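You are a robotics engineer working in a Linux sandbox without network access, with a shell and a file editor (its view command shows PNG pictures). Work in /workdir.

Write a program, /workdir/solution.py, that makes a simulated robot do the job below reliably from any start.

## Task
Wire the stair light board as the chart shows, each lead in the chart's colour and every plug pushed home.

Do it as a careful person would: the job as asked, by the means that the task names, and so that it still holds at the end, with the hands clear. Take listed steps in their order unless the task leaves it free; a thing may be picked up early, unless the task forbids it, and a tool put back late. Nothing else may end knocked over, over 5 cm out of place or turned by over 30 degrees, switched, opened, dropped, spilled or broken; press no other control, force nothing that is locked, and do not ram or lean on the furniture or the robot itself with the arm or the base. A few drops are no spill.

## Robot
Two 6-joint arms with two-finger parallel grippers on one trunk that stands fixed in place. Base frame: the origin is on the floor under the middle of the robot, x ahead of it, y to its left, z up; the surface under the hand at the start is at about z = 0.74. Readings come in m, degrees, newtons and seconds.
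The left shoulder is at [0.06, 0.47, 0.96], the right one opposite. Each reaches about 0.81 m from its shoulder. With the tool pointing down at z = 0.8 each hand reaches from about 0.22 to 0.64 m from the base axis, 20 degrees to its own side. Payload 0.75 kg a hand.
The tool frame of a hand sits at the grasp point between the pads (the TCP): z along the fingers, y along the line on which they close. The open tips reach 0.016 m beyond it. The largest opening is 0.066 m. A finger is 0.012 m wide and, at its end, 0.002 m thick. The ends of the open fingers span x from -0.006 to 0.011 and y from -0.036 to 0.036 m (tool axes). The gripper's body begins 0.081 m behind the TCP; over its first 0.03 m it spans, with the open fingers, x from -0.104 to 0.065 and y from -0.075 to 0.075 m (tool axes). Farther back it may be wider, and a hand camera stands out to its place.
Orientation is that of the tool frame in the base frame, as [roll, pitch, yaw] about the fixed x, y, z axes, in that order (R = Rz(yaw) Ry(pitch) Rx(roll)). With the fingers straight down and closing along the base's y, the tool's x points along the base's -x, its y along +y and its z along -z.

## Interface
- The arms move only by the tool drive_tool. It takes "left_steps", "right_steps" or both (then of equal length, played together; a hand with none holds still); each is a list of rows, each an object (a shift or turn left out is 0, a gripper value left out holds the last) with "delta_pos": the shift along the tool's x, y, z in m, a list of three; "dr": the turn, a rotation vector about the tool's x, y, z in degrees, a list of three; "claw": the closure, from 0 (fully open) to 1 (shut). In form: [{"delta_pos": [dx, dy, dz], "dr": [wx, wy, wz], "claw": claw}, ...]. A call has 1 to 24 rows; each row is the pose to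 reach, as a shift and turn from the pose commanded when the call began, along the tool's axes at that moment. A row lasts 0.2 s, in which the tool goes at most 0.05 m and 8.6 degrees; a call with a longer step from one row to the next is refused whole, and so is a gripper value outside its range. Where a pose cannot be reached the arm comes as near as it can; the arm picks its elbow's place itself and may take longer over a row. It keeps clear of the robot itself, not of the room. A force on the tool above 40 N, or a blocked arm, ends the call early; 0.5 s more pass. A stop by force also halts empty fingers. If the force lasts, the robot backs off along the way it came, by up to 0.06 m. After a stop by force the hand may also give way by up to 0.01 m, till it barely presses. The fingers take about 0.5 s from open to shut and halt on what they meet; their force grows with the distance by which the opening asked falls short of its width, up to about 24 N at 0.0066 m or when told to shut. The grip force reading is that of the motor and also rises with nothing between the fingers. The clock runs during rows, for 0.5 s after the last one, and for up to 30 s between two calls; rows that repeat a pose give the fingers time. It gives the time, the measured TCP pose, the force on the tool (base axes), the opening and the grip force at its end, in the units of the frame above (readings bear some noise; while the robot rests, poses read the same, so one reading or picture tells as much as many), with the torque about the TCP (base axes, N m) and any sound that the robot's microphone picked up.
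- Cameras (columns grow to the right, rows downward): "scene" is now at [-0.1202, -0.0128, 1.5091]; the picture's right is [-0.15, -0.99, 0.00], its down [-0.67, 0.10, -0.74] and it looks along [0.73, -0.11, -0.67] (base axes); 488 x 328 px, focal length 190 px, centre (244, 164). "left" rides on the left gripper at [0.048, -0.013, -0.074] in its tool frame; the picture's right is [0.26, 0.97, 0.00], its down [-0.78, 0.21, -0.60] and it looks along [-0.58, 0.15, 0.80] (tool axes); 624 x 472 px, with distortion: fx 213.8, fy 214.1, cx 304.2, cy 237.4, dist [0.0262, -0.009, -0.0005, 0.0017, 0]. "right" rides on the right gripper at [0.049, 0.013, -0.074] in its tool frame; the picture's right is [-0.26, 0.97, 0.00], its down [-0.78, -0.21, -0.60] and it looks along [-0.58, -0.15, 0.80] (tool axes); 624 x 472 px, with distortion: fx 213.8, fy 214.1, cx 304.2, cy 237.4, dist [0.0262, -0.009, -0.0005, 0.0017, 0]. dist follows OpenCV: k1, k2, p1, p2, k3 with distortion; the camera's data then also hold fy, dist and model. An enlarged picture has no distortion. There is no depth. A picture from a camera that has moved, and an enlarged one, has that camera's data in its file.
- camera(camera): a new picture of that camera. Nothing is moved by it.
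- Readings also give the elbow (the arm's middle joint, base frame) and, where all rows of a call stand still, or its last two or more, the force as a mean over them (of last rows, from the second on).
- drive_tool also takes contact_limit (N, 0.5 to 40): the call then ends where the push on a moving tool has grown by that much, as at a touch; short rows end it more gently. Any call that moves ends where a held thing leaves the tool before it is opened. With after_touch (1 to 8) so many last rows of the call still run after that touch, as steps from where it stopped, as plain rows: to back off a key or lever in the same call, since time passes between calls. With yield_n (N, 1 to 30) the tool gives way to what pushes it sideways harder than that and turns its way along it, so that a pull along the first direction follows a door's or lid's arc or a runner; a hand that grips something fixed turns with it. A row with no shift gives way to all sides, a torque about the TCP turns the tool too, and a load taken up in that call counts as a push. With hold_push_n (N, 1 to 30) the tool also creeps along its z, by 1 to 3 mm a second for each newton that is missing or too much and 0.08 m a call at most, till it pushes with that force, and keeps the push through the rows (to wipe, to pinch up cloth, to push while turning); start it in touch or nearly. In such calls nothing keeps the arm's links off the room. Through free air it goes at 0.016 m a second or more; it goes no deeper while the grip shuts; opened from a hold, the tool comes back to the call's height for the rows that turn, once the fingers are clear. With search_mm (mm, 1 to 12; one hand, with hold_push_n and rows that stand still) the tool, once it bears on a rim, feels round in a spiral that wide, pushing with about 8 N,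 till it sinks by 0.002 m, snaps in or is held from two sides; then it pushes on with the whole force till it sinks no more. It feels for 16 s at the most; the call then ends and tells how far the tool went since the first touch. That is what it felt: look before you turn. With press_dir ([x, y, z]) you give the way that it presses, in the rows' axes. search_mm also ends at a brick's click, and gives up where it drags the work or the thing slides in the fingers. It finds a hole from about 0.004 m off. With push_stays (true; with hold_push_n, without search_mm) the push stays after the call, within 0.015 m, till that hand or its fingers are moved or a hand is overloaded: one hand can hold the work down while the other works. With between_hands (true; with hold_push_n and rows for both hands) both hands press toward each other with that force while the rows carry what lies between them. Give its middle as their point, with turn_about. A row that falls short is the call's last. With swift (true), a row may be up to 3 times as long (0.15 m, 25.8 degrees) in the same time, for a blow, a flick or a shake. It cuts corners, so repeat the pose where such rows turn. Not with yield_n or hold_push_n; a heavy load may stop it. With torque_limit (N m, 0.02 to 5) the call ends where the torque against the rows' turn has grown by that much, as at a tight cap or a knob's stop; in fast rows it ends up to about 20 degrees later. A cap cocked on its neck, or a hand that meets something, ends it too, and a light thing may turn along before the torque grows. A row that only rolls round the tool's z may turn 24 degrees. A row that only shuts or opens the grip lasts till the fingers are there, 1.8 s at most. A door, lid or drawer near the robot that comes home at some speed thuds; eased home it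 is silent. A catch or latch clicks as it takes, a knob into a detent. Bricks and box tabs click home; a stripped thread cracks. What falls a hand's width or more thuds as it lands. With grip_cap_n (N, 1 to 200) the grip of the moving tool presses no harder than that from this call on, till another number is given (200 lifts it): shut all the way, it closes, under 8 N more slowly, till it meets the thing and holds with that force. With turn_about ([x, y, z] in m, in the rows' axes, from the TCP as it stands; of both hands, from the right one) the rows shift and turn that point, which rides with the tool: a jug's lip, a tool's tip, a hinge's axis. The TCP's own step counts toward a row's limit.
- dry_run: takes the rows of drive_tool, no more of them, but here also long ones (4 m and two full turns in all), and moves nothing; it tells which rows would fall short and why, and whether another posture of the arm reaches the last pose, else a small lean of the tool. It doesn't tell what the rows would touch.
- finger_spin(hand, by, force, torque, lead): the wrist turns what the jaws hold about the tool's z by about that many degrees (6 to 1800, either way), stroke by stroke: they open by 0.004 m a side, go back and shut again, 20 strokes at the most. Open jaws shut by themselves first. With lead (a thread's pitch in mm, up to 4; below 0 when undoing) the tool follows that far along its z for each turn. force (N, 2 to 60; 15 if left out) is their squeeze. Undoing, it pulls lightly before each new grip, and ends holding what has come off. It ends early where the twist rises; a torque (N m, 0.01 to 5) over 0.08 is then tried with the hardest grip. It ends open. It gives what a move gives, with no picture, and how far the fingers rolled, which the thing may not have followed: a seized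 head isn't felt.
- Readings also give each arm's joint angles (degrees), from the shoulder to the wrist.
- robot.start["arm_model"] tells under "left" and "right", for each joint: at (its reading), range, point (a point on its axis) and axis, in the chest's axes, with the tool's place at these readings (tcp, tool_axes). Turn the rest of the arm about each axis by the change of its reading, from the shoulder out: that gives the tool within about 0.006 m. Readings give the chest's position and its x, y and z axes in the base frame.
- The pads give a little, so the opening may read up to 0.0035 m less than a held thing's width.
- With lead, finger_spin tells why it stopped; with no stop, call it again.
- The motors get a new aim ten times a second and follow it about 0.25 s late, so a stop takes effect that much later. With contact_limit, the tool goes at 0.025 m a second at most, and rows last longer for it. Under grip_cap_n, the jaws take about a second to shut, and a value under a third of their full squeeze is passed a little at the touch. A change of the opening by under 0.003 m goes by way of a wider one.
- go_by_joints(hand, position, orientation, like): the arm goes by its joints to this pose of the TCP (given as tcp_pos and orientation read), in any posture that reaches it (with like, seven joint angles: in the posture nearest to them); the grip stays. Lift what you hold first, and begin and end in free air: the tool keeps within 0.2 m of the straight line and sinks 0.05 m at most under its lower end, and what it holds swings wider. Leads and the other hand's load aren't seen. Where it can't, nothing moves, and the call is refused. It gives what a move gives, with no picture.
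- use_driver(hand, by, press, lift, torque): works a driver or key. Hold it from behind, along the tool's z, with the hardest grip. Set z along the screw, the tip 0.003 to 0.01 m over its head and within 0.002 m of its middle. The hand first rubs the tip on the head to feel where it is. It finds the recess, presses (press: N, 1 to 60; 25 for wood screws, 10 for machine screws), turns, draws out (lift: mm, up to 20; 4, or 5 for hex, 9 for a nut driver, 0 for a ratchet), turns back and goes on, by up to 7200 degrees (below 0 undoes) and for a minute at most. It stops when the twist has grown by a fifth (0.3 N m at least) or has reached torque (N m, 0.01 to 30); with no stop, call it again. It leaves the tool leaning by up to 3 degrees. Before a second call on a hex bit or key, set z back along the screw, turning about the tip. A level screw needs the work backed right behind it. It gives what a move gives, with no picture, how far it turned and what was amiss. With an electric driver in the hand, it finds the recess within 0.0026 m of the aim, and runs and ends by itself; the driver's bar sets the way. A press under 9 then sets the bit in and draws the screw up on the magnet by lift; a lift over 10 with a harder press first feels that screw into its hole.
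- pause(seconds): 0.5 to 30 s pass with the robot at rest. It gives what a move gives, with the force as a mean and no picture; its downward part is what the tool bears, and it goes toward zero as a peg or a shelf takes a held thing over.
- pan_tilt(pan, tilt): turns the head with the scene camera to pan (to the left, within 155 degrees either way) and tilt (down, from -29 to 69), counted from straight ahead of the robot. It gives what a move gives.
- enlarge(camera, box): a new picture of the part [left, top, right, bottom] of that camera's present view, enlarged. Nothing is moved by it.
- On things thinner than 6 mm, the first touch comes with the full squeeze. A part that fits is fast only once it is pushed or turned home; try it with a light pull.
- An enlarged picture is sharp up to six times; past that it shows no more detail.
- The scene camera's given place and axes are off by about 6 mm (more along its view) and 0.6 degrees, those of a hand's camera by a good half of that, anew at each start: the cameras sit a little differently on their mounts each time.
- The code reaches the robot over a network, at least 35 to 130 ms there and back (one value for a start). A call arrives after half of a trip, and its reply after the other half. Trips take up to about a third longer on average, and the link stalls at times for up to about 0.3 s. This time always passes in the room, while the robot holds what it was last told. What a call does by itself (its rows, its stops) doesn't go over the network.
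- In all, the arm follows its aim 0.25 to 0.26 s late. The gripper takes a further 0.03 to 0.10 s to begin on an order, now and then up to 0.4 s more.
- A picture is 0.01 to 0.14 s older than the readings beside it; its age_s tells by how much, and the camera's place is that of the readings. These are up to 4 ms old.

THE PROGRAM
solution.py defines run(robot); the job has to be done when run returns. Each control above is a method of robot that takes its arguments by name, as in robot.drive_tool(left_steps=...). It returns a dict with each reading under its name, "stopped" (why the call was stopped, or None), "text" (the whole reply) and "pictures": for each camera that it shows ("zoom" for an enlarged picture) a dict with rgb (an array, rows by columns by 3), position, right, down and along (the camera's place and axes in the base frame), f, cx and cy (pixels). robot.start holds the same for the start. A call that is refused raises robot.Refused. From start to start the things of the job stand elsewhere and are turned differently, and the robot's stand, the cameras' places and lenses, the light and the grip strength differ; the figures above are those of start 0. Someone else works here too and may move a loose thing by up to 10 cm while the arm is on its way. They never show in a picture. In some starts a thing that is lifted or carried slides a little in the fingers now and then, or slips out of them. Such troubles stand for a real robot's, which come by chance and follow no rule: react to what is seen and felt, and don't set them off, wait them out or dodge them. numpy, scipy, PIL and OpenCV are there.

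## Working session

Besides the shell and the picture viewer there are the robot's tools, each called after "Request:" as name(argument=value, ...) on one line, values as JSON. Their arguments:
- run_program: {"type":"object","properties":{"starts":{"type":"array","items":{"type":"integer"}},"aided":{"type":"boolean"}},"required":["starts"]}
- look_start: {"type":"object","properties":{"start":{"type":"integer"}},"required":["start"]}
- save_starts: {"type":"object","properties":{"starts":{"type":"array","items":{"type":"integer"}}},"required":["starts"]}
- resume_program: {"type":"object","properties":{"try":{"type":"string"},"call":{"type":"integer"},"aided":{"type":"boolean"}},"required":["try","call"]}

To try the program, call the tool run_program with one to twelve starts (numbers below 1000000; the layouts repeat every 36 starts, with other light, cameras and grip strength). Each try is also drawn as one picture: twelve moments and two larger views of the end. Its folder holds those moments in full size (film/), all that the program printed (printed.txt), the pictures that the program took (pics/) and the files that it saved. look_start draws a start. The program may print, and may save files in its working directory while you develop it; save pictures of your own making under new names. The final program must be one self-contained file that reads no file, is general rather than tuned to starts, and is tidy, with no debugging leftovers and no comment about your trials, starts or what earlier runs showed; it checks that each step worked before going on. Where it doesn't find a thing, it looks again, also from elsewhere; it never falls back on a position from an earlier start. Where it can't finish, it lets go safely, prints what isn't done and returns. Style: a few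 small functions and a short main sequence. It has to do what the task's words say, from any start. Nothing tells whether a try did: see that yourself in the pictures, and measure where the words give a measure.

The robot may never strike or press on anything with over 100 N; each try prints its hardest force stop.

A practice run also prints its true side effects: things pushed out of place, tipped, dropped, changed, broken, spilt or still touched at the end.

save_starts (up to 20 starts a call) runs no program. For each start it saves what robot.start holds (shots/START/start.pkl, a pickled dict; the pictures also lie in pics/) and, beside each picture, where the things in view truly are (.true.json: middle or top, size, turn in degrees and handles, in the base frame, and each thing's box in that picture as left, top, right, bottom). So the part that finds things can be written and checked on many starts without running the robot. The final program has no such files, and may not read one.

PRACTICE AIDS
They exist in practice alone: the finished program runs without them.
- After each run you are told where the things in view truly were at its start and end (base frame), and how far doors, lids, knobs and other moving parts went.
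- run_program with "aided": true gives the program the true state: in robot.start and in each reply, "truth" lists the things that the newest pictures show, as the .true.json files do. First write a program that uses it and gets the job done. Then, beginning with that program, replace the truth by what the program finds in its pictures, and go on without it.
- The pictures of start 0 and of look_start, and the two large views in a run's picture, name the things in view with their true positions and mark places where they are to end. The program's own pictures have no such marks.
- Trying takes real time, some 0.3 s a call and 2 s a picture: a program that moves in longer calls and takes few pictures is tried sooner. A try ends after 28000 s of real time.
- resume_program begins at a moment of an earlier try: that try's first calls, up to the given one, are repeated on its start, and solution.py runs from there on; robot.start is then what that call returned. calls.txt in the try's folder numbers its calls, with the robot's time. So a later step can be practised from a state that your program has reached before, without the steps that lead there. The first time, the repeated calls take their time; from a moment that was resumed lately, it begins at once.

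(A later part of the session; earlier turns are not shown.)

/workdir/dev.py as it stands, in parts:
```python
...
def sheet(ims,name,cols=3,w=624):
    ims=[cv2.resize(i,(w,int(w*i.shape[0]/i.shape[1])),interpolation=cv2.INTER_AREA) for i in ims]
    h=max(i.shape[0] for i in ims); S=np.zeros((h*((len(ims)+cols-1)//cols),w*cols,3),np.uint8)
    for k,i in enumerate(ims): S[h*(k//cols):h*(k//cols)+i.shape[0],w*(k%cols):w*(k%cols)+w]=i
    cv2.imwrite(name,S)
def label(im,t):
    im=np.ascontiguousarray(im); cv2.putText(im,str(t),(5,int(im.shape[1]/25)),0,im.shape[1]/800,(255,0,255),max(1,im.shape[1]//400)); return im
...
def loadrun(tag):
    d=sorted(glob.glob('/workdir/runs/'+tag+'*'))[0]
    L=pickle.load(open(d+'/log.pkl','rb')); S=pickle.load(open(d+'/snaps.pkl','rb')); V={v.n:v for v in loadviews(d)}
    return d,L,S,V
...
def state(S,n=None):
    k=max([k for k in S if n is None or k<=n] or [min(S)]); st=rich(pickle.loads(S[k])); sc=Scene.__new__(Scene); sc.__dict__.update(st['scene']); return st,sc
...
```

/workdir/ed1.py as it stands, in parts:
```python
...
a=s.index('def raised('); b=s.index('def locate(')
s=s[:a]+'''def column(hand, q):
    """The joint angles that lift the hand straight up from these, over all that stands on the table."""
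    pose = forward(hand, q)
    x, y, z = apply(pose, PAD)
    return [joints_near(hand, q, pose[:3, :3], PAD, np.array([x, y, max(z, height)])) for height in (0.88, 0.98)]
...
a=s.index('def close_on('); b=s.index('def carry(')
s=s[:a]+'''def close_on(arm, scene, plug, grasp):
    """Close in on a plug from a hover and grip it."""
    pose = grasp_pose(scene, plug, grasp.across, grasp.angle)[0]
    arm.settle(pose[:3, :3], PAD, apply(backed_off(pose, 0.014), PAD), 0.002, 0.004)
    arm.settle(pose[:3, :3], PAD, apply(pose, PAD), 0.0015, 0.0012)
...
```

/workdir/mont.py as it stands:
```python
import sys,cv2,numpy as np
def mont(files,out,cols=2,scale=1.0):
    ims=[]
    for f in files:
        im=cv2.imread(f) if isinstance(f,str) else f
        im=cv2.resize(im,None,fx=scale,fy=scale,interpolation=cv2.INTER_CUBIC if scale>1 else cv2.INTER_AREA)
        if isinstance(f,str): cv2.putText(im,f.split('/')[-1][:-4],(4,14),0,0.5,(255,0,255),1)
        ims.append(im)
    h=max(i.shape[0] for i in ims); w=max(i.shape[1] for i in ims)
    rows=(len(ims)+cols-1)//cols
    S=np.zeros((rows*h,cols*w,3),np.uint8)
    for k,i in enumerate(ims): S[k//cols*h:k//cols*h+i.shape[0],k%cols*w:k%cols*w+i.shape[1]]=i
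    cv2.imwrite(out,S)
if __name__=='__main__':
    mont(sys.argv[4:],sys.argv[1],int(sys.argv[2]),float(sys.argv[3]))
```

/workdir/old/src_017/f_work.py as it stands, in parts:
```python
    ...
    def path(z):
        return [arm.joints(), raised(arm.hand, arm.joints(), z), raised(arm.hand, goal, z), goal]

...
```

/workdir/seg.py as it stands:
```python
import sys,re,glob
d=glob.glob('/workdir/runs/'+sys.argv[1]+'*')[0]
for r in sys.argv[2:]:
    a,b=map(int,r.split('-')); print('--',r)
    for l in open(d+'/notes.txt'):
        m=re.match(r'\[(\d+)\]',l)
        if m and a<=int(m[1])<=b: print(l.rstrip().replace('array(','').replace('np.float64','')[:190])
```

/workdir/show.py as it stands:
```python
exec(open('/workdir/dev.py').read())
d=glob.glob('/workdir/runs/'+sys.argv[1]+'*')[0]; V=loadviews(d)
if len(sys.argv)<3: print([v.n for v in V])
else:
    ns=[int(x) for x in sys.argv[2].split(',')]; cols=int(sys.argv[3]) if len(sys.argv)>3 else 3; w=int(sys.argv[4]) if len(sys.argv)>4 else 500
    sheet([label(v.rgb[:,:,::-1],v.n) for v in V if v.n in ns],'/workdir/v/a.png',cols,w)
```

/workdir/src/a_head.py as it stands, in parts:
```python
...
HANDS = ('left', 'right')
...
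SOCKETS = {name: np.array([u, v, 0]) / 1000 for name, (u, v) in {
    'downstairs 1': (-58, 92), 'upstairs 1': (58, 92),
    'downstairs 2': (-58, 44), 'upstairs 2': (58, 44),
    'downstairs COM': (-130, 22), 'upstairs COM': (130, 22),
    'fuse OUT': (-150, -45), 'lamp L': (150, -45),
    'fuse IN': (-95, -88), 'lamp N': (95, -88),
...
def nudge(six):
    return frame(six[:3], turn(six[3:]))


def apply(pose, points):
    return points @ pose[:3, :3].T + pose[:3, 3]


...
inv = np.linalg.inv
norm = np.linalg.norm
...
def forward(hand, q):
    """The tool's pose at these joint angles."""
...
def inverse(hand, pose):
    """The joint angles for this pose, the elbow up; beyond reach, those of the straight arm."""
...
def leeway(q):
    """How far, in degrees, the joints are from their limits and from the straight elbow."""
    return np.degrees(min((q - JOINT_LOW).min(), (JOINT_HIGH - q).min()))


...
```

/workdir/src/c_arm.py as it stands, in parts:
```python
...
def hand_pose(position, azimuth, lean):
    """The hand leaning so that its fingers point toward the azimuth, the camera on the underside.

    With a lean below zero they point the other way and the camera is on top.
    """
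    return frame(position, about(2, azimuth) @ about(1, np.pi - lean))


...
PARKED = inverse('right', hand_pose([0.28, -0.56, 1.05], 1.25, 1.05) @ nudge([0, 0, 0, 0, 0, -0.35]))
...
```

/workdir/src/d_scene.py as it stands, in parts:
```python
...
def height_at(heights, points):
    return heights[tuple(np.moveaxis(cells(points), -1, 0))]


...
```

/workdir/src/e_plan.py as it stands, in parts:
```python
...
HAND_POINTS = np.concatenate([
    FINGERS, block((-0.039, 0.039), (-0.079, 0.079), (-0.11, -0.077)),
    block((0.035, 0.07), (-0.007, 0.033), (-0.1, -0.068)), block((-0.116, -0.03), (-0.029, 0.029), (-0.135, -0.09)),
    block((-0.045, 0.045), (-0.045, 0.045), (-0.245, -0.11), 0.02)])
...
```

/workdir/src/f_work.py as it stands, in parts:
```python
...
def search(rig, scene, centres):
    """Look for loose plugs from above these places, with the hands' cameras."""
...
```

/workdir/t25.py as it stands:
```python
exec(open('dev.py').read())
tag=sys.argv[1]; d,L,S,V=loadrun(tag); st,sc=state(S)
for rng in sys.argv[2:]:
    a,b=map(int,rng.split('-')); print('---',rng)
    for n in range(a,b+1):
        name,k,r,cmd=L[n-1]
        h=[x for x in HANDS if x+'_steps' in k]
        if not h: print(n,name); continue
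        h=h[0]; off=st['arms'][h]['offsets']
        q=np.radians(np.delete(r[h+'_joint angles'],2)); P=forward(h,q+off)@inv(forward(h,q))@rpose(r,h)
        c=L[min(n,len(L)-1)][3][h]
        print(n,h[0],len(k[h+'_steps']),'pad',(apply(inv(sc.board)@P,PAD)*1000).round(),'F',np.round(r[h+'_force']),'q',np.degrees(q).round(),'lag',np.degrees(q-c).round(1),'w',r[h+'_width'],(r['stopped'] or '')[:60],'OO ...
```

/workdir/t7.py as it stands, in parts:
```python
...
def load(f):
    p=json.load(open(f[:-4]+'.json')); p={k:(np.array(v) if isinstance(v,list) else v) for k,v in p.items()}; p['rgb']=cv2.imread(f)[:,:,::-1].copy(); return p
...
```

View /workdir/runs/023_start8/film.png

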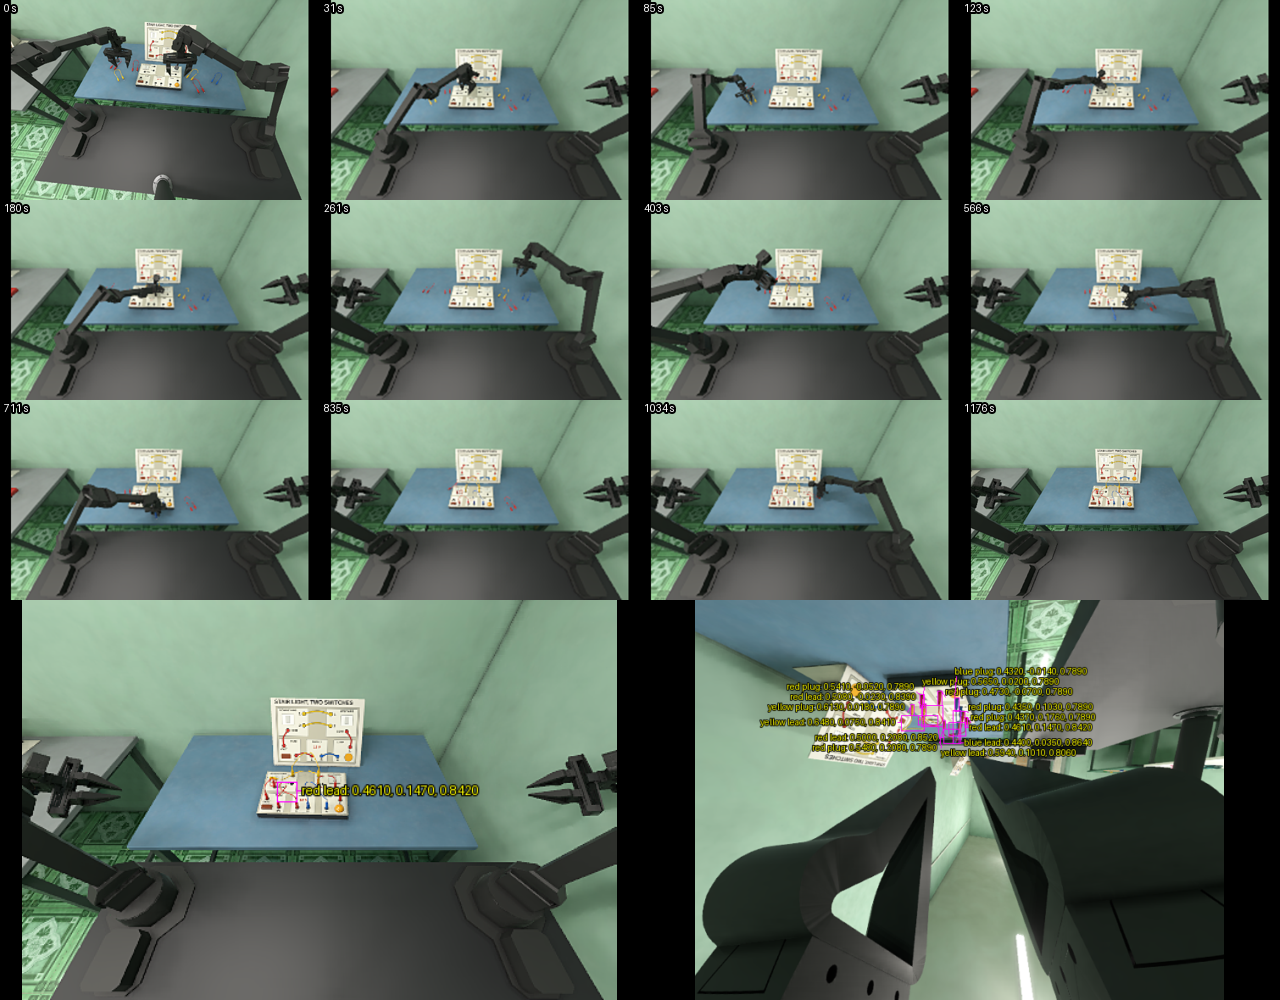

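```bash
cd /workdir; python3 t25.py 023_start8 153-163; python3 - <<'EOF'
exec(open('dev.py').read())
import itertools
# q5/q6 coverage in all logged readings, and all 'blocked' stops
for d in sorted(glob.glob('runs/02[13]_*')):
    L=pickle.load(open(d+'/log.pkl','rb'))
    for n,(name,k,r,c) in enumerate(L,1):
        if r.get('stopped') and 'blocked' in r['stopped']:
            h='left' if 'left' in r['stopped'] else 'right'
            print(d,n,name,h,r[h+'_joint angles'],r[h+'_force'])
EOF
```

```text
--- 153-163
153 r 1 pad [ 639. -204.  255.] F [0. 0. 1.] q [ -53.   -3.  117.   42.  105. -150.] lag [ 4.4  3.  -2.1 -2.9 -3.1  1. ] w 0.0207  
154 r 24 pad [303.  11. 141.] F [-14.  -7.  -2.] q [ 25.  54.  30.   7. 109.  49.] lag [ 1.8  2.1  6.2 -2.1 -3.1 -2.5] w 0.0207  
155 r 6 pad [275.  11. -31.] F [ 7.  4. 18.] q [29. 59. 53.  5. 75. 53.] lag [ 1.5  2.8  1.6 -1.5 -1.7 -1.7] w 0.0201  
156 enlarge
157 r 1 pad [276.  10. -31.] F [15. 11.  8.] q [28. 57. 57.  6. 72. 53.] lag [ 2.   3.9  0.9 -1.5 -2.2 -1.9] w 0.0217  
158 r 2 pad [292.  14. -30.] F [2. 0. 0.] q [27. 57. 57.  5. 73. 54.] lag [ 1.   5.   1.8 -1.9 -1.5 -1.8] w 0.0205  
159 r 3 pad [269.   4. -28.] F [-1.  0. -4.] q [29. 57. 56.  6. 72. 54.] lag [ 1.4  6.   2.4 -1.9 -1.3 -1.4] w 0.0205  
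160 r 2 pad [278.  19. -17.] F [ 2.  1. -5.] q [28. 56. 56.  6. 72. 54.] lag [ 1.2  6.   2.7 -1.8 -1.6 -1.2] w 0.0205  
161 r 8 pad [276.  13. -32.] F [-9. -7. 37.] q [28. 57. 57.  6. 71. 53.] lag [ 0.1  0.3  0.6 -1.8 -1.3 -1.4] w 0.02  
162 r 1 pad [277.  12. -31.] F [10.  4.  4.] q [28. 57. 57.  6. 71. 53.] lag [0. 0. 0. 0. 0. 0.] w 0.0201 stopped in row 1 (right hand): the force on the tool passed  
163 r 7 pad [277.  12. 211.] F [-14.  -8.  -4.] q [ 28.  49.  24.   6. 109.  58.] lag [ 84.2  55.8 -95.1 -38.    2.9 207.1] w 0.0205  
runs/021_start0 242 drive_tool left [40.9, 41.1, 0.0, 86.0, 3.5, 14.7, -4.7] [-2.1, 1.7, -0.4]
runs/021_start22 417 drive_tool right [53.8, 45.4, 0.0, 74.0, -1.6, 89.9, -8.6] [4.9, -0.3, -0.1]
runs/021_start6 375 drive_tool right [56.4, 26.9, 0.0, 113.9, 1.5, -2.8, -1.5] [1.6, -2.3, -0.1]
runs/021_start8 384 drive_tool left [30.6, 48.2, 0.0, 62.0, 16.7, 59.4, 99.3] [1.9, 1.9, 1.3]
runs/023_start8 38 go_by_joints right [-52.7, -3.7, 0.0, 117.2, 42.6, 105.2, -149.8] [-4.1, 4.1, -0.6]
runs/023_start8 338 drive_tool right [-51.7, -3.6, 0.0, 114.7, 41.7, 106.8, -136.4] [3.7, -4.0, 0.9]
```

```bash
cd /workdir; cat > t30.py <<'EOF'
exec(open('dev.py').read())
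Q=[]
for d in sorted(glob.glob('runs/0[12]*')):
    if not os.path.exists(d+'/log.pkl'): continue
    try: L=pickle.load(open(d+'/log.pkl','rb'))
    except Exception as e: continue
    for l in L:
        r=l[2]
        for h in HANDS:
            if h+'_joint angles' in r: Q.append(np.delete(r[h+'_joint angles'],2))
Q=np.array(Q)
for lo in range(-180,180,20):
    m=(Q[:,5]>=lo)&(Q[:,5]<lo+20)
    if m.any(): print(lo,m.sum(),Q[m,4].max(),Q[m,4].min())
ims=[]
for tag,ns in (('023_start0',(300,460)),('023_start8',(345,600)),('023_start22',(310,620))):
    d,L,S,V=loadrun(tag)
    for n in ns:
        st,sc=state(S,n+60)
        x,y=np.meshgrid(np.arange(-0.26,0.26,0.001),np.arange(0.2,-0.2,-0.001)); P=apply(sc.board,np.dstack([x,y,0*x]))
        H=height_at(sc.cables,P); im=cv2.applyColorMap(np.clip((H-0.776)/0.14*255,0,255).astype(np.uint8),cv2.COLORMAP_JET)
        for name,p in SOCKETS.items(): cv2.circle(im,(int(p[0]*1000+260),int(200-p[1]*1000)),6,(255,255,255),-1 if name in sc.standing else 1)
        ims.append(label(im,tag+' '+str(max(k for k in S if k<=n+60))))
sheet(ims,'v/a.png',3,520)
EOF
python3 t30.py
```

```text
-180 1 33.3 33.3
-160 2139 108.7 55.9
-140 45 106.8 -46.3
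-120 189 109.4 -51.8
-100 67 77.1 -41.0
-80 195 109.3 -34.1
-60 220 82.4 -36.4
-40 3922 95.7 -27.1
-20 1739 105.6 -40.3
0 1028 125.5 -44.0
20 495 114.6 -28.2
40 342 109.2 -36.8
60 283 102.2 -26.3
80 176 84.7 -51.7
100 119 82.3 -74.1
120 24 83.0 15.4
140 42 43.4 -61.6
```

View /workdir/v/a.png

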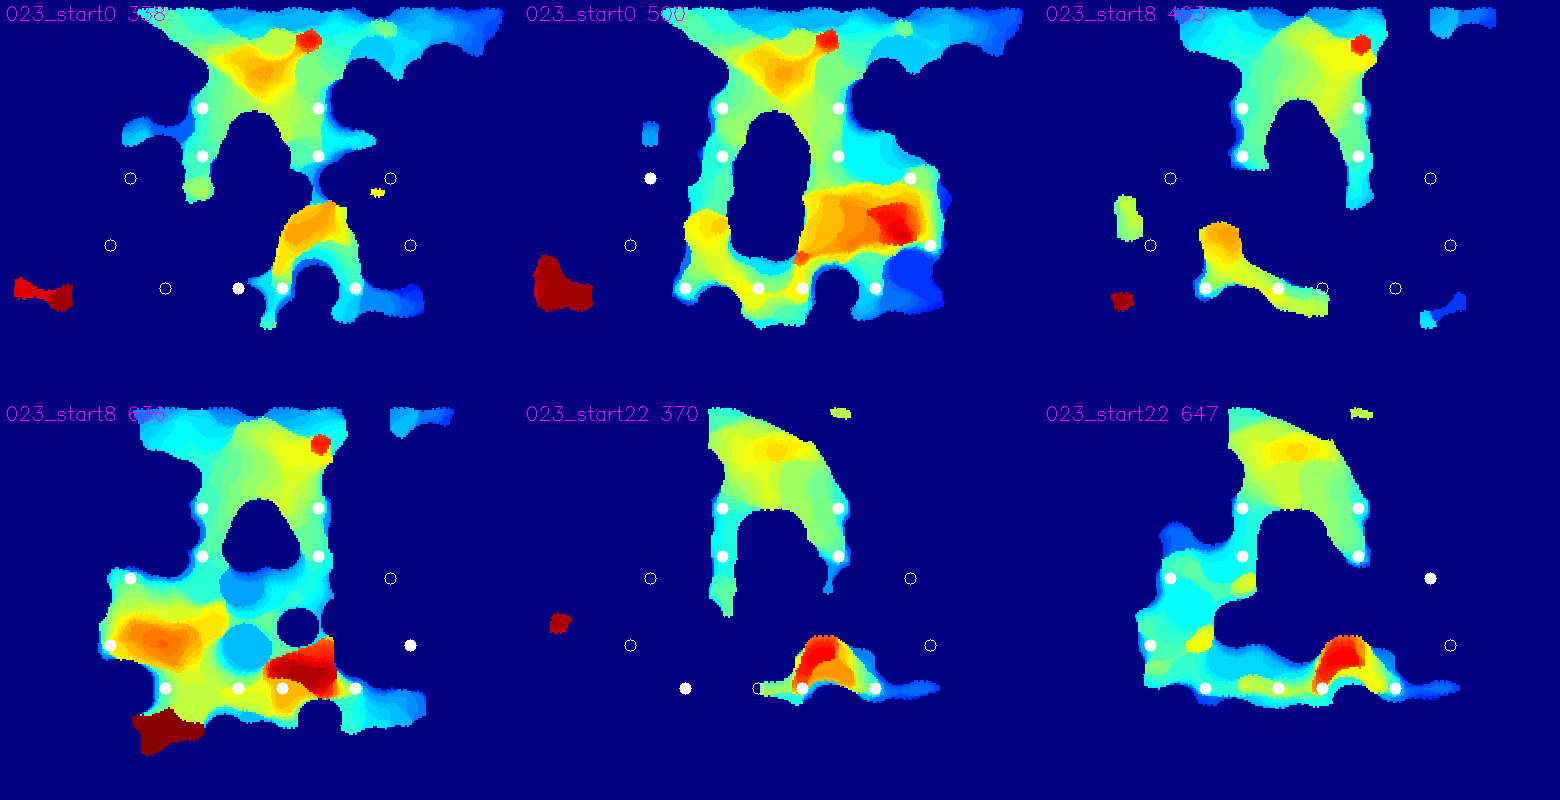

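```bash
cd /workdir; python3 show.py 023_start8 594,595,596,670,674,675 3 600; python3 show.py 023_start8 | tail -c 300; python3 seg.py 023_start8 665-676
```

```text
481, 482, 483, 484, 485, 486, 490, 503, 520, 532, 533, 534, 537, 540, 543, 544, 545, 548, 551, 554, 555, 556, 559, 561, 571, 581, 592, 593, 594, 595, 596, 597, 601, 612, 623, 634, 635, 636, 640, 642, 652, 661, 671, 672, 673, 675, 680, 706, 707, 708, 709, 710, 711, 713, 716, 719, 724, 727, 728, 729]
-- 665-676
[665] pushed True 15.2
[673] board 0.78 0.0
[673] snap 0 loose 11 standing 11 home t 1063.0
[676] LANDED ([63.2, 47.3,  6. ]), (121.4), (-145.0))
[676] LAY AGAIN 37.1 left [0.568 0.133 0.792] th35 g90 (12.3) -> downstairs 2 b35 sw15 (24.8) L[-22. 153.]
```

View /workdir/v/a.png

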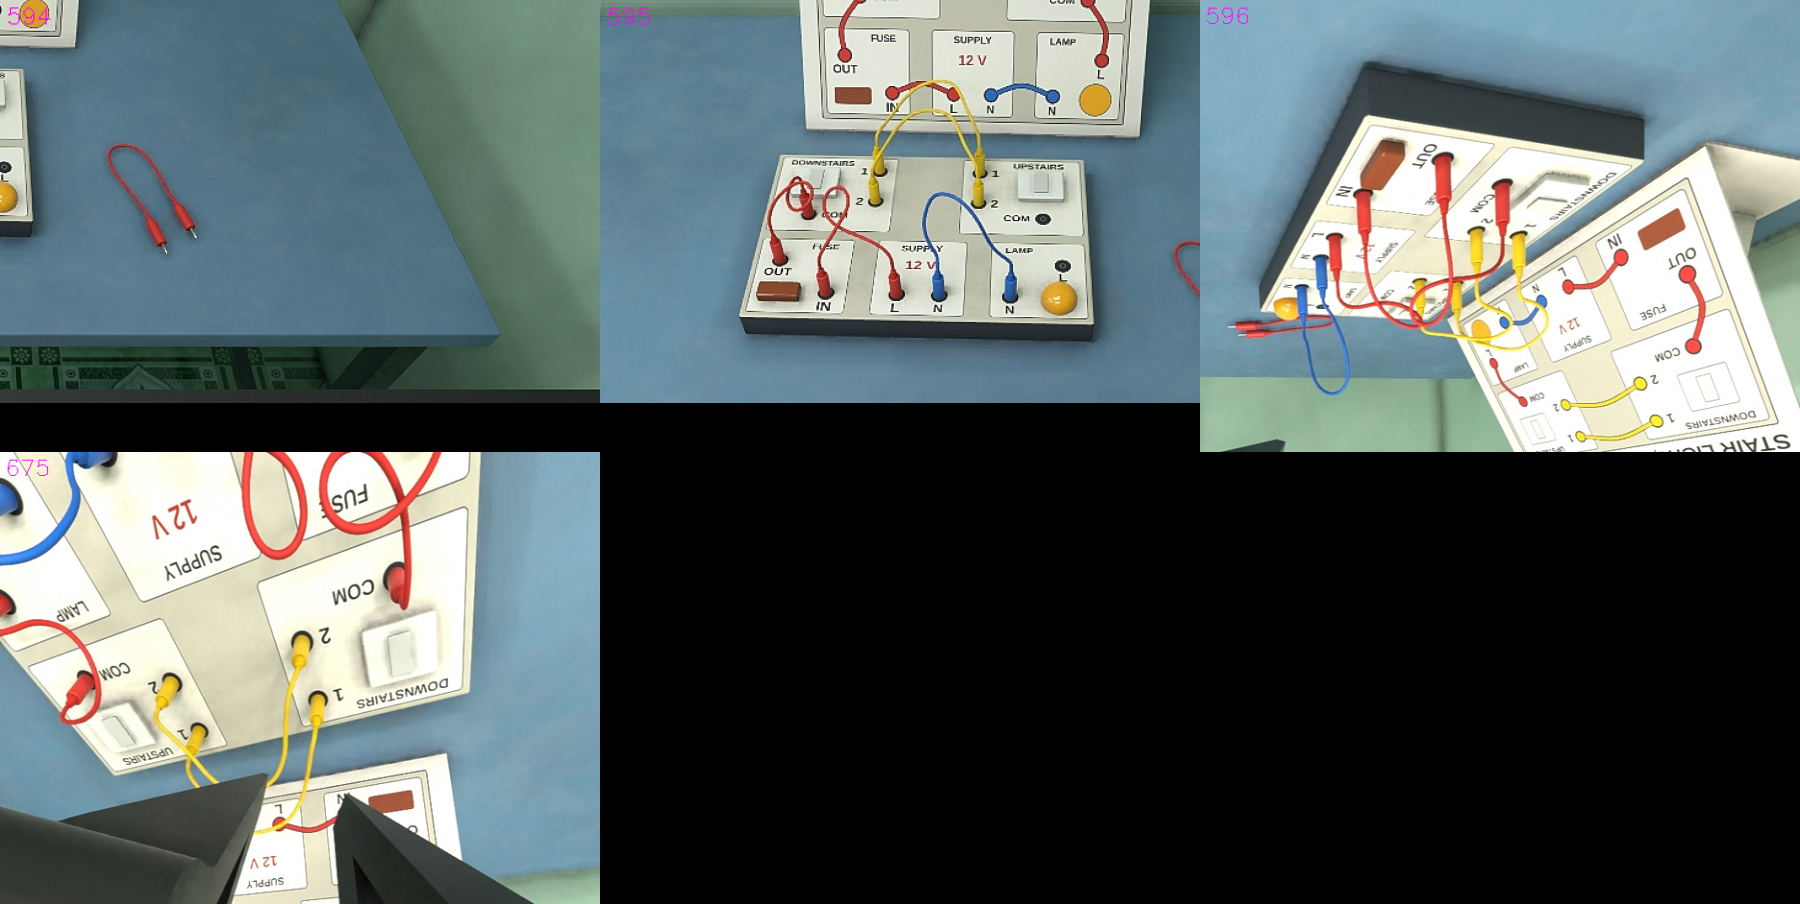

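```bash
cd /workdir; cat > t31.py <<'EOF'
exec(open('dev.py').read())
d,L,S,V=loadrun('023_start8'); st,sc=state(S); cam=st['arms']['right']['camera']
eye=np.array([-0.12,0,1.51])
vol=np.array(list(itertools.product((0.2,0.42,0.66),(-0.28,0,0.28),(0.776,0.88))))
res=[]
for x,y,z,az,lean,roll in itertools.product((0.25,0.3,0.35,0.4),(-0.46,-0.5,-0.55),(1.05,1.1,1.15,1.2),np.arange(0.4,1.6,0.15),np.arange(0.4,1.3,0.15),np.arange(-3.1,3.1,0.3)):
    P=hand_pose([x,y,z],az,lean)@nudge([0,0,0,0,0,roll]); q=inverse('right',P)
    if leeway(q)<12 or q[4]>np.radians(90): continue
    loc=apply(inv(P@cam),vol); px=214*loc[:,:2]/np.maximum(loc[:,2:],1e-3)+[304,237]
    out=np.maximum.reduce([20-px[:,0],px[:,0]-604,15-px[:,1],px[:,1]-(195+0.15*np.abs(px[:,0]-280))])
    if out.max()>0: continue
    pts=np.r_[apply(P,HAND_POINTS[::7])]
    sh=eye+(pts-eye)*(0.74-eye[2])/(pts[:,2:]-eye[2])
    if sh[:,1].max()>-0.72: continue
    res.append((np.degrees(q[4])+0.3*abs(np.degrees(q[5])),x,y,z,round(az,2),round(lean,2),round(roll,1),np.degrees(q).round(),out.max().round(),sh[:,1].max().round(2)))
res.sort(key=lambda r:r[0])
for r in res[:14]: print(*[np.round(a,2) for a in r])
print(len(res))
EOF
time python3 t31.py
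```

```text
0
real	0m18.735s
user	0m17.680s
sys	0m0.520s
```

```bash
cd /workdir; cat > t31.py <<'EOF'
exec(open('dev.py').read())
d,L,S,V=loadrun('023_start8'); st,sc=state(S); cam=st['arms']['right']['camera']
eye=np.array([-0.12,0,1.51])
vol=np.array(list(itertools.product(np.linspace(0.22,0.65,5),np.linspace(-0.26,0.26,6),(0.78,0.83,0.88))))
def score(P):
    q=inverse('right',P)
    loc=apply(inv(P@cam),vol); px=214*loc[:,:2]/np.maximum(loc[:,2:],1e-3)+[304,237]
    out=np.maximum.reduce([10-px[:,0],px[:,0]-614,8-px[:,1],px[:,1]-(200+0.3*np.abs(px[:,0]-280))])
    pts=np.r_[apply(P,HAND_POINTS[::7])]
    sh=eye+(pts-eye)*(0.74-eye[2])/(pts[:,2:]-eye[2])
    return q,np.mean(out<0),sh[:,1].max()
q,a,b=score(forward('right',PARKED)); print(np.degrees(q).round(),a,b)
res=[]
for x,y,z,az,lean,roll in itertools.product((0.25,0.3,0.35,0.4),(-0.44,-0.5,-0.56),(1.05,1.1,1.15,1.2),np.arange(0.4,1.6,0.15),np.arange(0.4,1.3,0.15),np.arange(-3.1,3.1,0.3)):
    P=hand_pose([x,y,z],az,lean)@nudge([0,0,0,0,0,roll]); q=inverse('right',P)
    if leeway(q)<12 or q[4]>np.radians(100): continue
    q,a,b=score(P)
    if a>0.85 and b<-0.7: res.append((np.degrees(q[4])+0.2*abs(np.degrees(q[5]))-300*a,x,y,z,round(az,2),round(lean,2),round(roll,1),np.degrees(q).round(),a,b))
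res.sort(key=lambda r:r[0])
for r in res[:20]: print(*[np.round(a,2) for a in r])
print(len(res))
EOF
time python3 t31.py
```

```text
[ -57.   -6.  119.   45.  108. -151.] 1.0 -0.8849726899278987
-208.77 0.3 -0.44 1.1 0.55 0.7 -0.4 [-16. -43. 127.  30.  70. -74.] 0.98 -0.78
-208.68 0.3 -0.44 1.1 0.55 0.85 -0.7 [ -23.  -47.  132.   42.   68. -102.] 0.99 -0.78
-207.41 0.35 -0.44 1.1 0.7 0.85 -0.7 [ -21.  -33.  125.   46.   67. -112.] 0.99 -0.78
-206.71 0.3 -0.44 1.1 0.4 0.85 -0.7 [-16. -50. 134.  33.  59. -86.] 0.94 -0.78
-206.42 0.3 -0.44 1.05 0.4 0.85 -0.7 [-16. -51. 143.  37.  52. -93.] 0.92 -0.7
-205.07 0.25 -0.44 1.1 0.4 0.85 -0.7 [-29. -61. 137.  38.  73. -93.] 0.99 -0.78
-203.77 0.35 -0.44 1.1 0.7 0.7 -0.4 [-15. -31. 120.  35.  69. -85.] 0.97 -0.78
-202.16 0.3 -0.44 1.1 0.7 0.85 -0.7 [ -28.  -42.  131.   46.   75. -114.] 1.0 -0.78
-201.71 0.35 -0.44 1.1 0.85 0.85 -0.7 [ -23.  -29.  123.   48.   74. -121.] 1.0 -0.78
-201.67 0.3 -0.5 1.05 0.55 0.85 -0.4 [ -44.  -39.  138.   50.   73. -111.] 0.99 -0.79
-201.35 0.35 -0.5 1.1 0.85 1.15 2.6 [-45. -21. 126.  66.  87.  44.] 0.99 -0.88
-201.26 0.25 -0.44 1.1 0.4 0.7 -0.4 [-16. -56. 132.  25.  73. -62.] 0.96 -0.78
-200.89 0.3 -0.44 1.05 0.55 0.85 -0.7 [ -23.  -47.  142.   45.   61. -109.] 0.94 -0.7
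-200.79 0.4 -0.5 1.1 1.0 1.15 2.6 [-37.  -8. 115.  66.  87.  42.] 0.99 -0.88
-200.71 0.35 -0.44 1.1 0.55 0.85 -0.7 [ -17.  -37.  128.   41.   59. -100.] 0.93 -0.78
-199.92 0.3 -0.44 1.15 0.4 0.7 -0.7 [ -9. -44. 117.  21.  72. -73.] 0.96 -0.89
-199.91 0.3 -0.44 1.15 0.55 0.85 -0.7 [-23. -45. 122.  40.  74. -96.] 0.98 -0.88
-199.83 0.4 -0.56 1.05 1.0 1.15 2.9 [-45.   2. 113.  63.  90.  49.] 1.0 -0.89
-199.61 0.4 -0.56 1.05 0.85 1.15 2.9 [-46.  -3. 119.  66.  84.  51.] 0.98 -0.89
-199.4 0.3 -0.44 1.2 0.4 0.7 -0.7 [ -9. -41. 106.  20.  80. -70.] 0.98 -1.02
3211
real	0m30.000s
user	0m28.360s
sys	0m0.545s
```

```bash
cd /workdir; python3 show.py 023_start8 358,370,375,387,391,404 3 600; python3 t25.py 023_start8 358-370 376-387
```

```text
--- 358-370
358 enlarge
359 r 2 pad [ 76. -82.  29.] F [1. 2. 4.] q [ 48.  40.  88.  39.  17. -52.] lag [-0.1  0.5 -0.2  0.3  0.4 -0.2] w 0.0105  
360 r 2 pad [ 77. -82.  28.] F [ 6.  6. -5.] q [ 48.  40.  88.  38.  17. -52.] lag [-0.   2.1 -0.2 -0.   0.4 -0.2] w 0.0105  
361 r 2 pad [ 77. -81.  26.] F [-4. -4.  2.] q [ 48.  40.  88.  39.  16. -52.] lag [-0.   0.2  0.5 -0.4  0.3  0.2] w 0.0105  
362 r 1 pad [ 78. -81.  23.] F [2. 1. 5.] q [ 48.  40.  88.  40.  16. -53.] lag [ 0.1  0.3 -0.1 -0.6  0.2  0.7] w 0.0105  
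363 r 1 pad [ 78. -82.  23.] F [-2. -1.  6.] q [ 48.  40.  88.  40.  16. -53.] lag [ 0.2  0.3  0.  -0.5 -0.1  0.7] w 0.011  
364 r 1 pad [ 78. -83.  22.] F [ 9. 12.  1.] q [ 48.  40.  89.  42.  16. -56.] lag [ 0.4  0.9 -0.7 -0.  -0.4 -0.2] w 0.0113  
365 r 1 pad [ 86. -86.  20.] F [ 4.  6. -0.] q [ 48.  40.  90.  44.  16. -57.] lag [ 0.4  1.1 -0.4  0.6 -0.3 -0.5] w 0.0113  
366 r 1 pad [ 88. -87.  18.] F [ 8.  9. -0.] q [ 48.  39.  91.  44.  16. -58.] lag [ 0.3  1.2 -0.5  0.3  0.3 -0.1] w 0.0113  
367 r 1 pad [ 92. -87.  17.] F [ 7.  8. -1.] q [ 48.  39.  92.  44.  15. -58.] lag [ 0.4  1.4 -0.4 -1.2  0.3  1.5] w 0.0113  
368 r 1 pad [ 93. -88.  17.] F [ 6.  9. -2.] q [ 48.  39.  92.  46.  15. -61.] lag [ 0.5  1.6 -0.7 -2.2  0.5  2.3] w 0.0113  
369 r 1 pad [ 93. -88.  17.] F [ 7.  8. -2.] q [ 48.  39.  92.  48.  15. -62.] lag [ 0.4  1.5 -0.4 -0.8  0.3  0.8] w 0.0107  
370 enlarge
--- 376-387
376 r 1 pad [ 74. -80.  24.] F [-6. -6.  3.] q [ 48.  41.  87.  38.  17. -51.] lag [-0.   0.4  0.9 -1.  -0.1  0.8] w 0.0107  
377 r 1 pad [ 74. -80.  19.] F [-6. -7.  4.] q [ 48.  42.  86.  39.  17. -52.] lag [ 0.1  0.4  0.8 -1.4  0.4  1.1] w 0.0107  
378 r 1 pad [ 72. -79.  20.] F [-3. -4.  4.] q [ 48.  42.  86.  41.  16. -53.] lag [0.1 0.5 0.8 0.1 0.  0.1] w 0.0111  
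379 r 2 pad [ 80. -84.  11.] F [ 6.  7. -1.] q [ 48.  42.  88.  42.  16. -56.] lag [ 0.2  1.4 -0.1  0.7  0.1 -1. ] w 0.0111  
380 r 1 pad [ 81. -84.  11.] F [ 6.  7. -3.] q [ 48.  41.  88.  42.  16. -56.] lag [ 0.3  1.5 -0.5 -1.2  0.8  0.9] w 0.0111  
381 r 1 pad [ 84. -85.  10.] F [ 7.  8. -4.] q [ 48.  41.  90.  45.  14. -58.] lag [ 0.3  1.7 -0.4 -1.1  0.3  1.2] w 0.0111  
382 r 1 pad [ 86. -85.   9.] F [ 8.  8. -5.] q [ 48.  41.  90.  46.  14. -59.] lag [ 0.5  1.7 -0.3 -2.1  0.1  2.3] w 0.0111  
383 r 1 pad [ 89. -86.  10.] F [ 7.  8. -5.] q [ 48.  40.  91.  49.  14. -63.] lag [ 0.4  1.8 -0.2 -1.2 -0.1  1.4] w 0.0111  
384 r 1 pad [ 93. -87.  10.] F [ 7.  8. -6.] q [ 48.  40.  92.  50.  14. -64.] lag [ 0.4  1.9  0.1 -0.4 -0.2  0.4] w 0.0111  
385 r 1 pad [ 95. -88.  10.] F [ 7.  8. -6.] q [ 48.  40.  93.  52.  14. -66.] lag [ 0.2  2.  -0.1  0.2 -0.1 -0. ] w 0.0111  
386 r 1 pad [ 96. -88.   9.] F [ 4.  4. -6.] q [ 47.  40.  93.  50.  14. -64.] lag [ 0.1  1.9 -0.1 -1.5  0.1  1.5] w 0.0105  
387 enlarge
```

View /workdir/v/a.png

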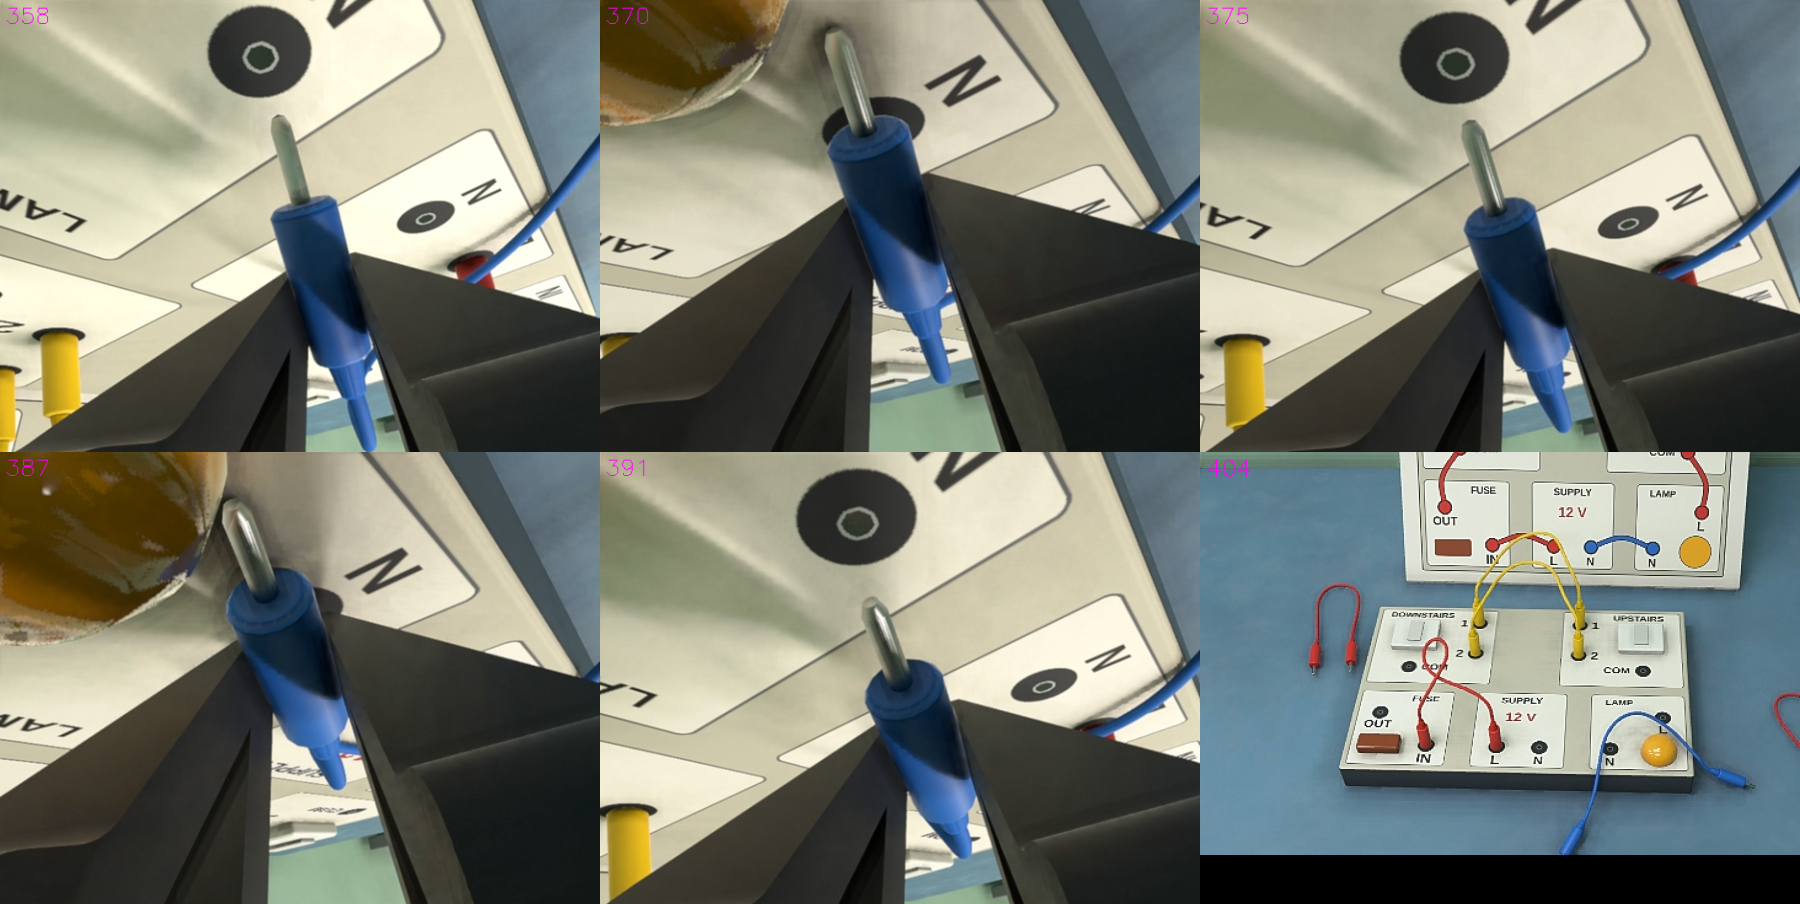

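```bash
cd /workdir; cat > t32.py <<'EOF'
import re,glob,sys,numpy as np
rows=[]
for d in sorted(glob.glob('runs/'+sys.argv[1]+'*')):
    g=None
    for l in open(d+'/notes.txt'):
        if ' gripped ' in l: g=float(re.search(r'th (-?\d+)',l)[1]); first=True; kind='2nd'
        if ' hang ' in l: kind='1st'
        if ' held ' in l and g is not None and first:
            first=False; th=float(re.search(r'th (-?\d+)',l)[1]); m=re.search(r'TRUE d\[(.*?)\] z\S+ tilt (\d+)/(\d+)',l)
            sh=max(map(float,re.search(r'\] \[([^\]]*)\] (TRUE|$)',l.rstrip()+' ')[1].split(','))) if m else 0
            if m and np.linalg.norm([float(x) for x in m[1].split()])<15:
                rows.append((d[5:],l.split(']')[0][1:],kind,g,th,float(m[2])-float(m[3]),sh))
for k in ('1st','2nd'):
    R=np.array([r[3:] for r in rows if r[2]==k and r[3]>56])
    print(k,len(R),'fit err (true-est)',R[:,2].mean().round(1),R[:,2].std().round(1),' true-gripped',(R[:,1]+R[:,2]-R[:,0]).mean().round(1),(R[:,1]+R[:,2]-R[:,0]).std().round(1))
    print(sorted(R[:,2].astype(int).tolist())); print(sorted((R[:,1]+R[:,2]-R[:,0]).astype(int).tolist()))
for r in rows:
    if abs(r[5])>4: print(r)
EOF
python3 t32.py '02[13]'; python3 seg.py 023_start22 436-446 545-561; python3 seg.py 023_start16 447-458 468-481; python3 seg.py 023_start0 470-504
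```

```text
-- 436-446
[436] vaulted 0.2
[437] held [ 2.6  0.5 11.8] th 23 piv [ 1.2 -0.4] [0.56, 0.07, 0.54, 0.18, 0.04, 0.33, 0.48, 0.44, 0.66, 0.19, 0.62, -0.01, -0.06, 0.66, -0.04, 0.62, 0.47, 0.39, 0.66, 0.2, 0.62] TRUE d[-2. 
[437] stood [-0.5 -6.3 -8.5] 12.0
[438] pull 0 [0.1 0.9 0.8] [2.9, -4.2, -9.4]
[439] pull 4 [ 0.7 -0.1 10. ] [2.6, -4.8, -5.6]
[440] pull 10 [ 2.6 -1.5 28.1] [2.1, -2.5, -5.6]
[442] held [ 2.  -0.2  9.2] th 30 piv [-1.3  0.2] [0.86, 0.85, 0.82] TRUE d[-2. -1.  0.] z0.814 tilt 2/5
[442] socket [ 0.4 -0.6 -0.1] 0.42 tip [-0.4  5.1 13.2]
[442] TROUBLE the socket is not where it was seen
[443] pull 0 [0.  2.  2.5] [0.6, -2.2, -4.8]
[444] pull 4 [ 1.7 -0.2 11.4] [-0.2, -0.7, -6.9]
[445] pull 10 [ 3.3 -2.2 28.8] [2.0, -2.6, -5.3]
[445] PUT DOWN 13.8 left [0.393 0.036 0.782] th60 g0 (1.8)
-- 545-561
[545] set in [ 1.1 -2.5  2. ] TRUE d[-3. -2. -0.] z0.802 tilt 14/23
[546] set in [ 1.6 -3.1  1.6] TRUE d[-2. -3.  0.] z0.801 tilt 14/23
[547] set in [ 1.7 -3.   1.6] TRUE d[-3. -2.  0.] z0.801 tilt 14/23
[553] vaulted -1.1
[554] held [-3.9  0.2  5.5] th 48 piv [-8.1 -0.6] [0.19, 0.14, 0.31, 0.24, 0.21, 0.55, 0.11, 0.04, 0.15, 0.08, 0.54, 0.15, 0.21, 0.65, 0.24, -0.05, 0.72, 0.55, 0.65, 0.49, 0.53] TRUE d[-3. -
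[554] stood [-0.8 -1.9 -0.3] 7.0
[555] push 1 [-0.7 -0.7 20.6] 0.3 [-3.6, 3.2, 1.7] TRUE d[-3. -4. -0.] z0.802 tilt 14/4
[556] push 4 [-0.3 -0.9 20.4] 0.4 [-6.9, 7.0, 12.9] TRUE d[-3. -4.  0.] z0.801 tilt 14/3
[557] held [-3.8  0.3  5.3] th 47 piv [-8.2 -0.6] [0.7, 0.68, 0.68] TRUE d[-2. -3.  0.] z0.801 tilt 14/5
[557] pushed False 0.3
[558] pull 0 [-0.5  0.8  4. ] [7.5, -5.8, -7.0]
[559] pull 4 [ 0.5  0.  12.4] [-0.6, -0.3, -6.3]
[560] held [-3.6  0.2  4.8] th 45 piv [-8.4 -0.3] [0.8, 0.75, 0.75] TRUE d[-3. -3.  0.] z0.814 tilt 14/6
[560] socket [0.1 0.1 0.2] 1.0 tip [ 0.5 -2.8 12.2]
[560] TROUBLE the red plug has slipped in the fingers
[561] pull 0 [-0.3  1.2  4.1] [7.9, -5.4, -6.6]
-- 447-458
[447] pushed True 15.3
[455] board 0.88 0.0
[455] snap 0 loose 11 standing 11 home t 715.6
[458] LANDED None
[458] LAY AGAIN 3.7 right [ 0.351 -0.186  0.793] th40 g90 (0.1) -> upstairs COM b35 sw-30 (3.5) L[244.  35.]
-- 468-481
[468] pull 22 [10.9  9.  39.8] [-1.3, 0.0, -7.4]
[470] hang ([[[  35.,  -21., -202.])]], 'mate side', (0.0), 'trail', (-94.0))
[473] held [ 6.8  0.3 15.3] th 41 piv [6.5 0.1] [0.85, 0.78, 0.81] TRUE d[0. 3. 1.] z0.813 tilt 4/6
[473] socket [ 0.9  0.1 -0.4] 1.0 tip [-0.6  0.6  9.6]
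[474] over [ 1.5 -0.6  3.6] [-1.  -0.3 -0. ]
[475] set in [ 2.2 -0.1 -1.5] TRUE d[1. 3. 0.] z0.802 tilt 5/6
[476] set in [ 2.8  0.2 -1.3] TRUE d[0. 2. 0.] z0.802 tilt 4/6
[477] set in [ 2.8  0.3 -1.4] TRUE d[-0.  2.  0.] z0.802 tilt 4/5
[477] stood [ 2.8  0.3 -1.4] 5.0
[478] push 1 [ 4.8  0.6 33.9] 1.5 [0.9, -1.8, 7.3] TRUE d[0. 2. 0.] z0.802 tilt 1/3
[479] push 4 [ 4.5  0.5 34. ] 1.4 [3.1, 0.8, 8.1] TRUE d[1. 2. 0.] z0.802 tilt 1/2
[480] held [ 6.5  0.2 15.8] th 43 piv [ 6.6 -0.6] [0.83, 0.83, 0.81] TRUE d[1. 2. 1.] z0.802 tilt 1/4
[480] pushed False 1.6
[481] pull 0 [-2.3 -0.7  3.8] [3.3, 3.4, -5.2]
-- 470-504
[471] over [ 0.8 -1.2  2.3] [-0.9  0.5 -0. ]
[472] set in [ 0.3 -0.4 -2.5] TRUE d[-0. -4. -4.] z0.792 tilt 51/48
[473] set in [ 0.4 -0.1 -3.8] TRUE d[ 1. -4. -4.] z0.791 tilt 53/48
[482] vaulted -1.3
[483] held [ 0.3 -0.9 14.3] th 28 piv [ 2.3 -3.8] [0.62, 0.28, 0.6, 0.2, 0.09, 0.4, 0.54, 0.52, 0.58, 0.09, 0.51, 0.4, 0.14, 0.57, 0.13, 0.51, 0.54, 0.54, 0.59, 0.2, 0.48] TRUE d[-3. -3. -0.
[483] stood [-0.1 -0.3 -4.9] 2.0
[484] push 1 [ 0.2 -0.3 26.1] 5.2 [-7.9, 7.5, 6.0] TRUE d[-3. -3. -1.] z0.795 tilt 7/1
[485] push 4 [ 1.3 -1.2 25.7] 5.6 [-9.1, 8.6, 11.3] TRUE d[-3. -3. -1.] z0.795 tilt 10/1
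[486] push 8 [ 1.8 -1.6 25.4] 5.9 [-6.8, 6.8, 15.8] TRUE d[-2. -4. -1.] z0.795 tilt 11/1
[487] push 11 [ 2.  -1.7 24.9] 6.4 [-1.2, 0.5, 20.8] TRUE d[-3. -4. -1.] z0.794 tilt 12/1
[488] push 14 [ 1.8 -1.8 24.1] 7.2 [-3.7, 4.0, 22.5] TRUE d[-2. -4. -2.] z0.794 tilt 12/1
[489] push 17 [ 1.  -1.3 21.1] 10.3 [-2.1, 1.2, 23.8] TRUE d[-3. -4. -5.] z0.794 tilt 12/1
[490] HEARD snap
[490] push 20 [-4.2  1.4  6.4] 25.0 [-2.4, -0.3, 26.1] TRUE d[ -5.  -2. -15.] z0.790 tilt 2/0
[491] pushed True 24.7
[492] STOPPED stopped in row 3 (left hand): the held thing left the tool; the commanded pose is now the measured one
[492] TROUBLE stopped in row 3 (left hand): the held thing left the tool; the commanded pose is now the measured one
[500] board 0.81 0.0
[500] snap 1 loose 11 standing 11 home t 762.6
[503] LANDED None
[503] LAY AGAIN 12.0 left [0.512 0.057 0.789] th30 g90 (0.3) -> downstairs COM b30 sw0 (11.7) L[-19.  -6.]Traceback (most recent call last):
  File "/workdir/t32.py", line 9, in <module>
    first=False; th=float(re.search(r'th (-?\d+)',l)[1]); m=re.search(r'TRUE d\[(.*?)\] z\S+ tilt (\d+)/(\d+)',l)
                          ~~~~~~~~~~~~~~~~~~~~~~~~~~^^^
TypeError: 'NoneType' object is not subscriptable
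```

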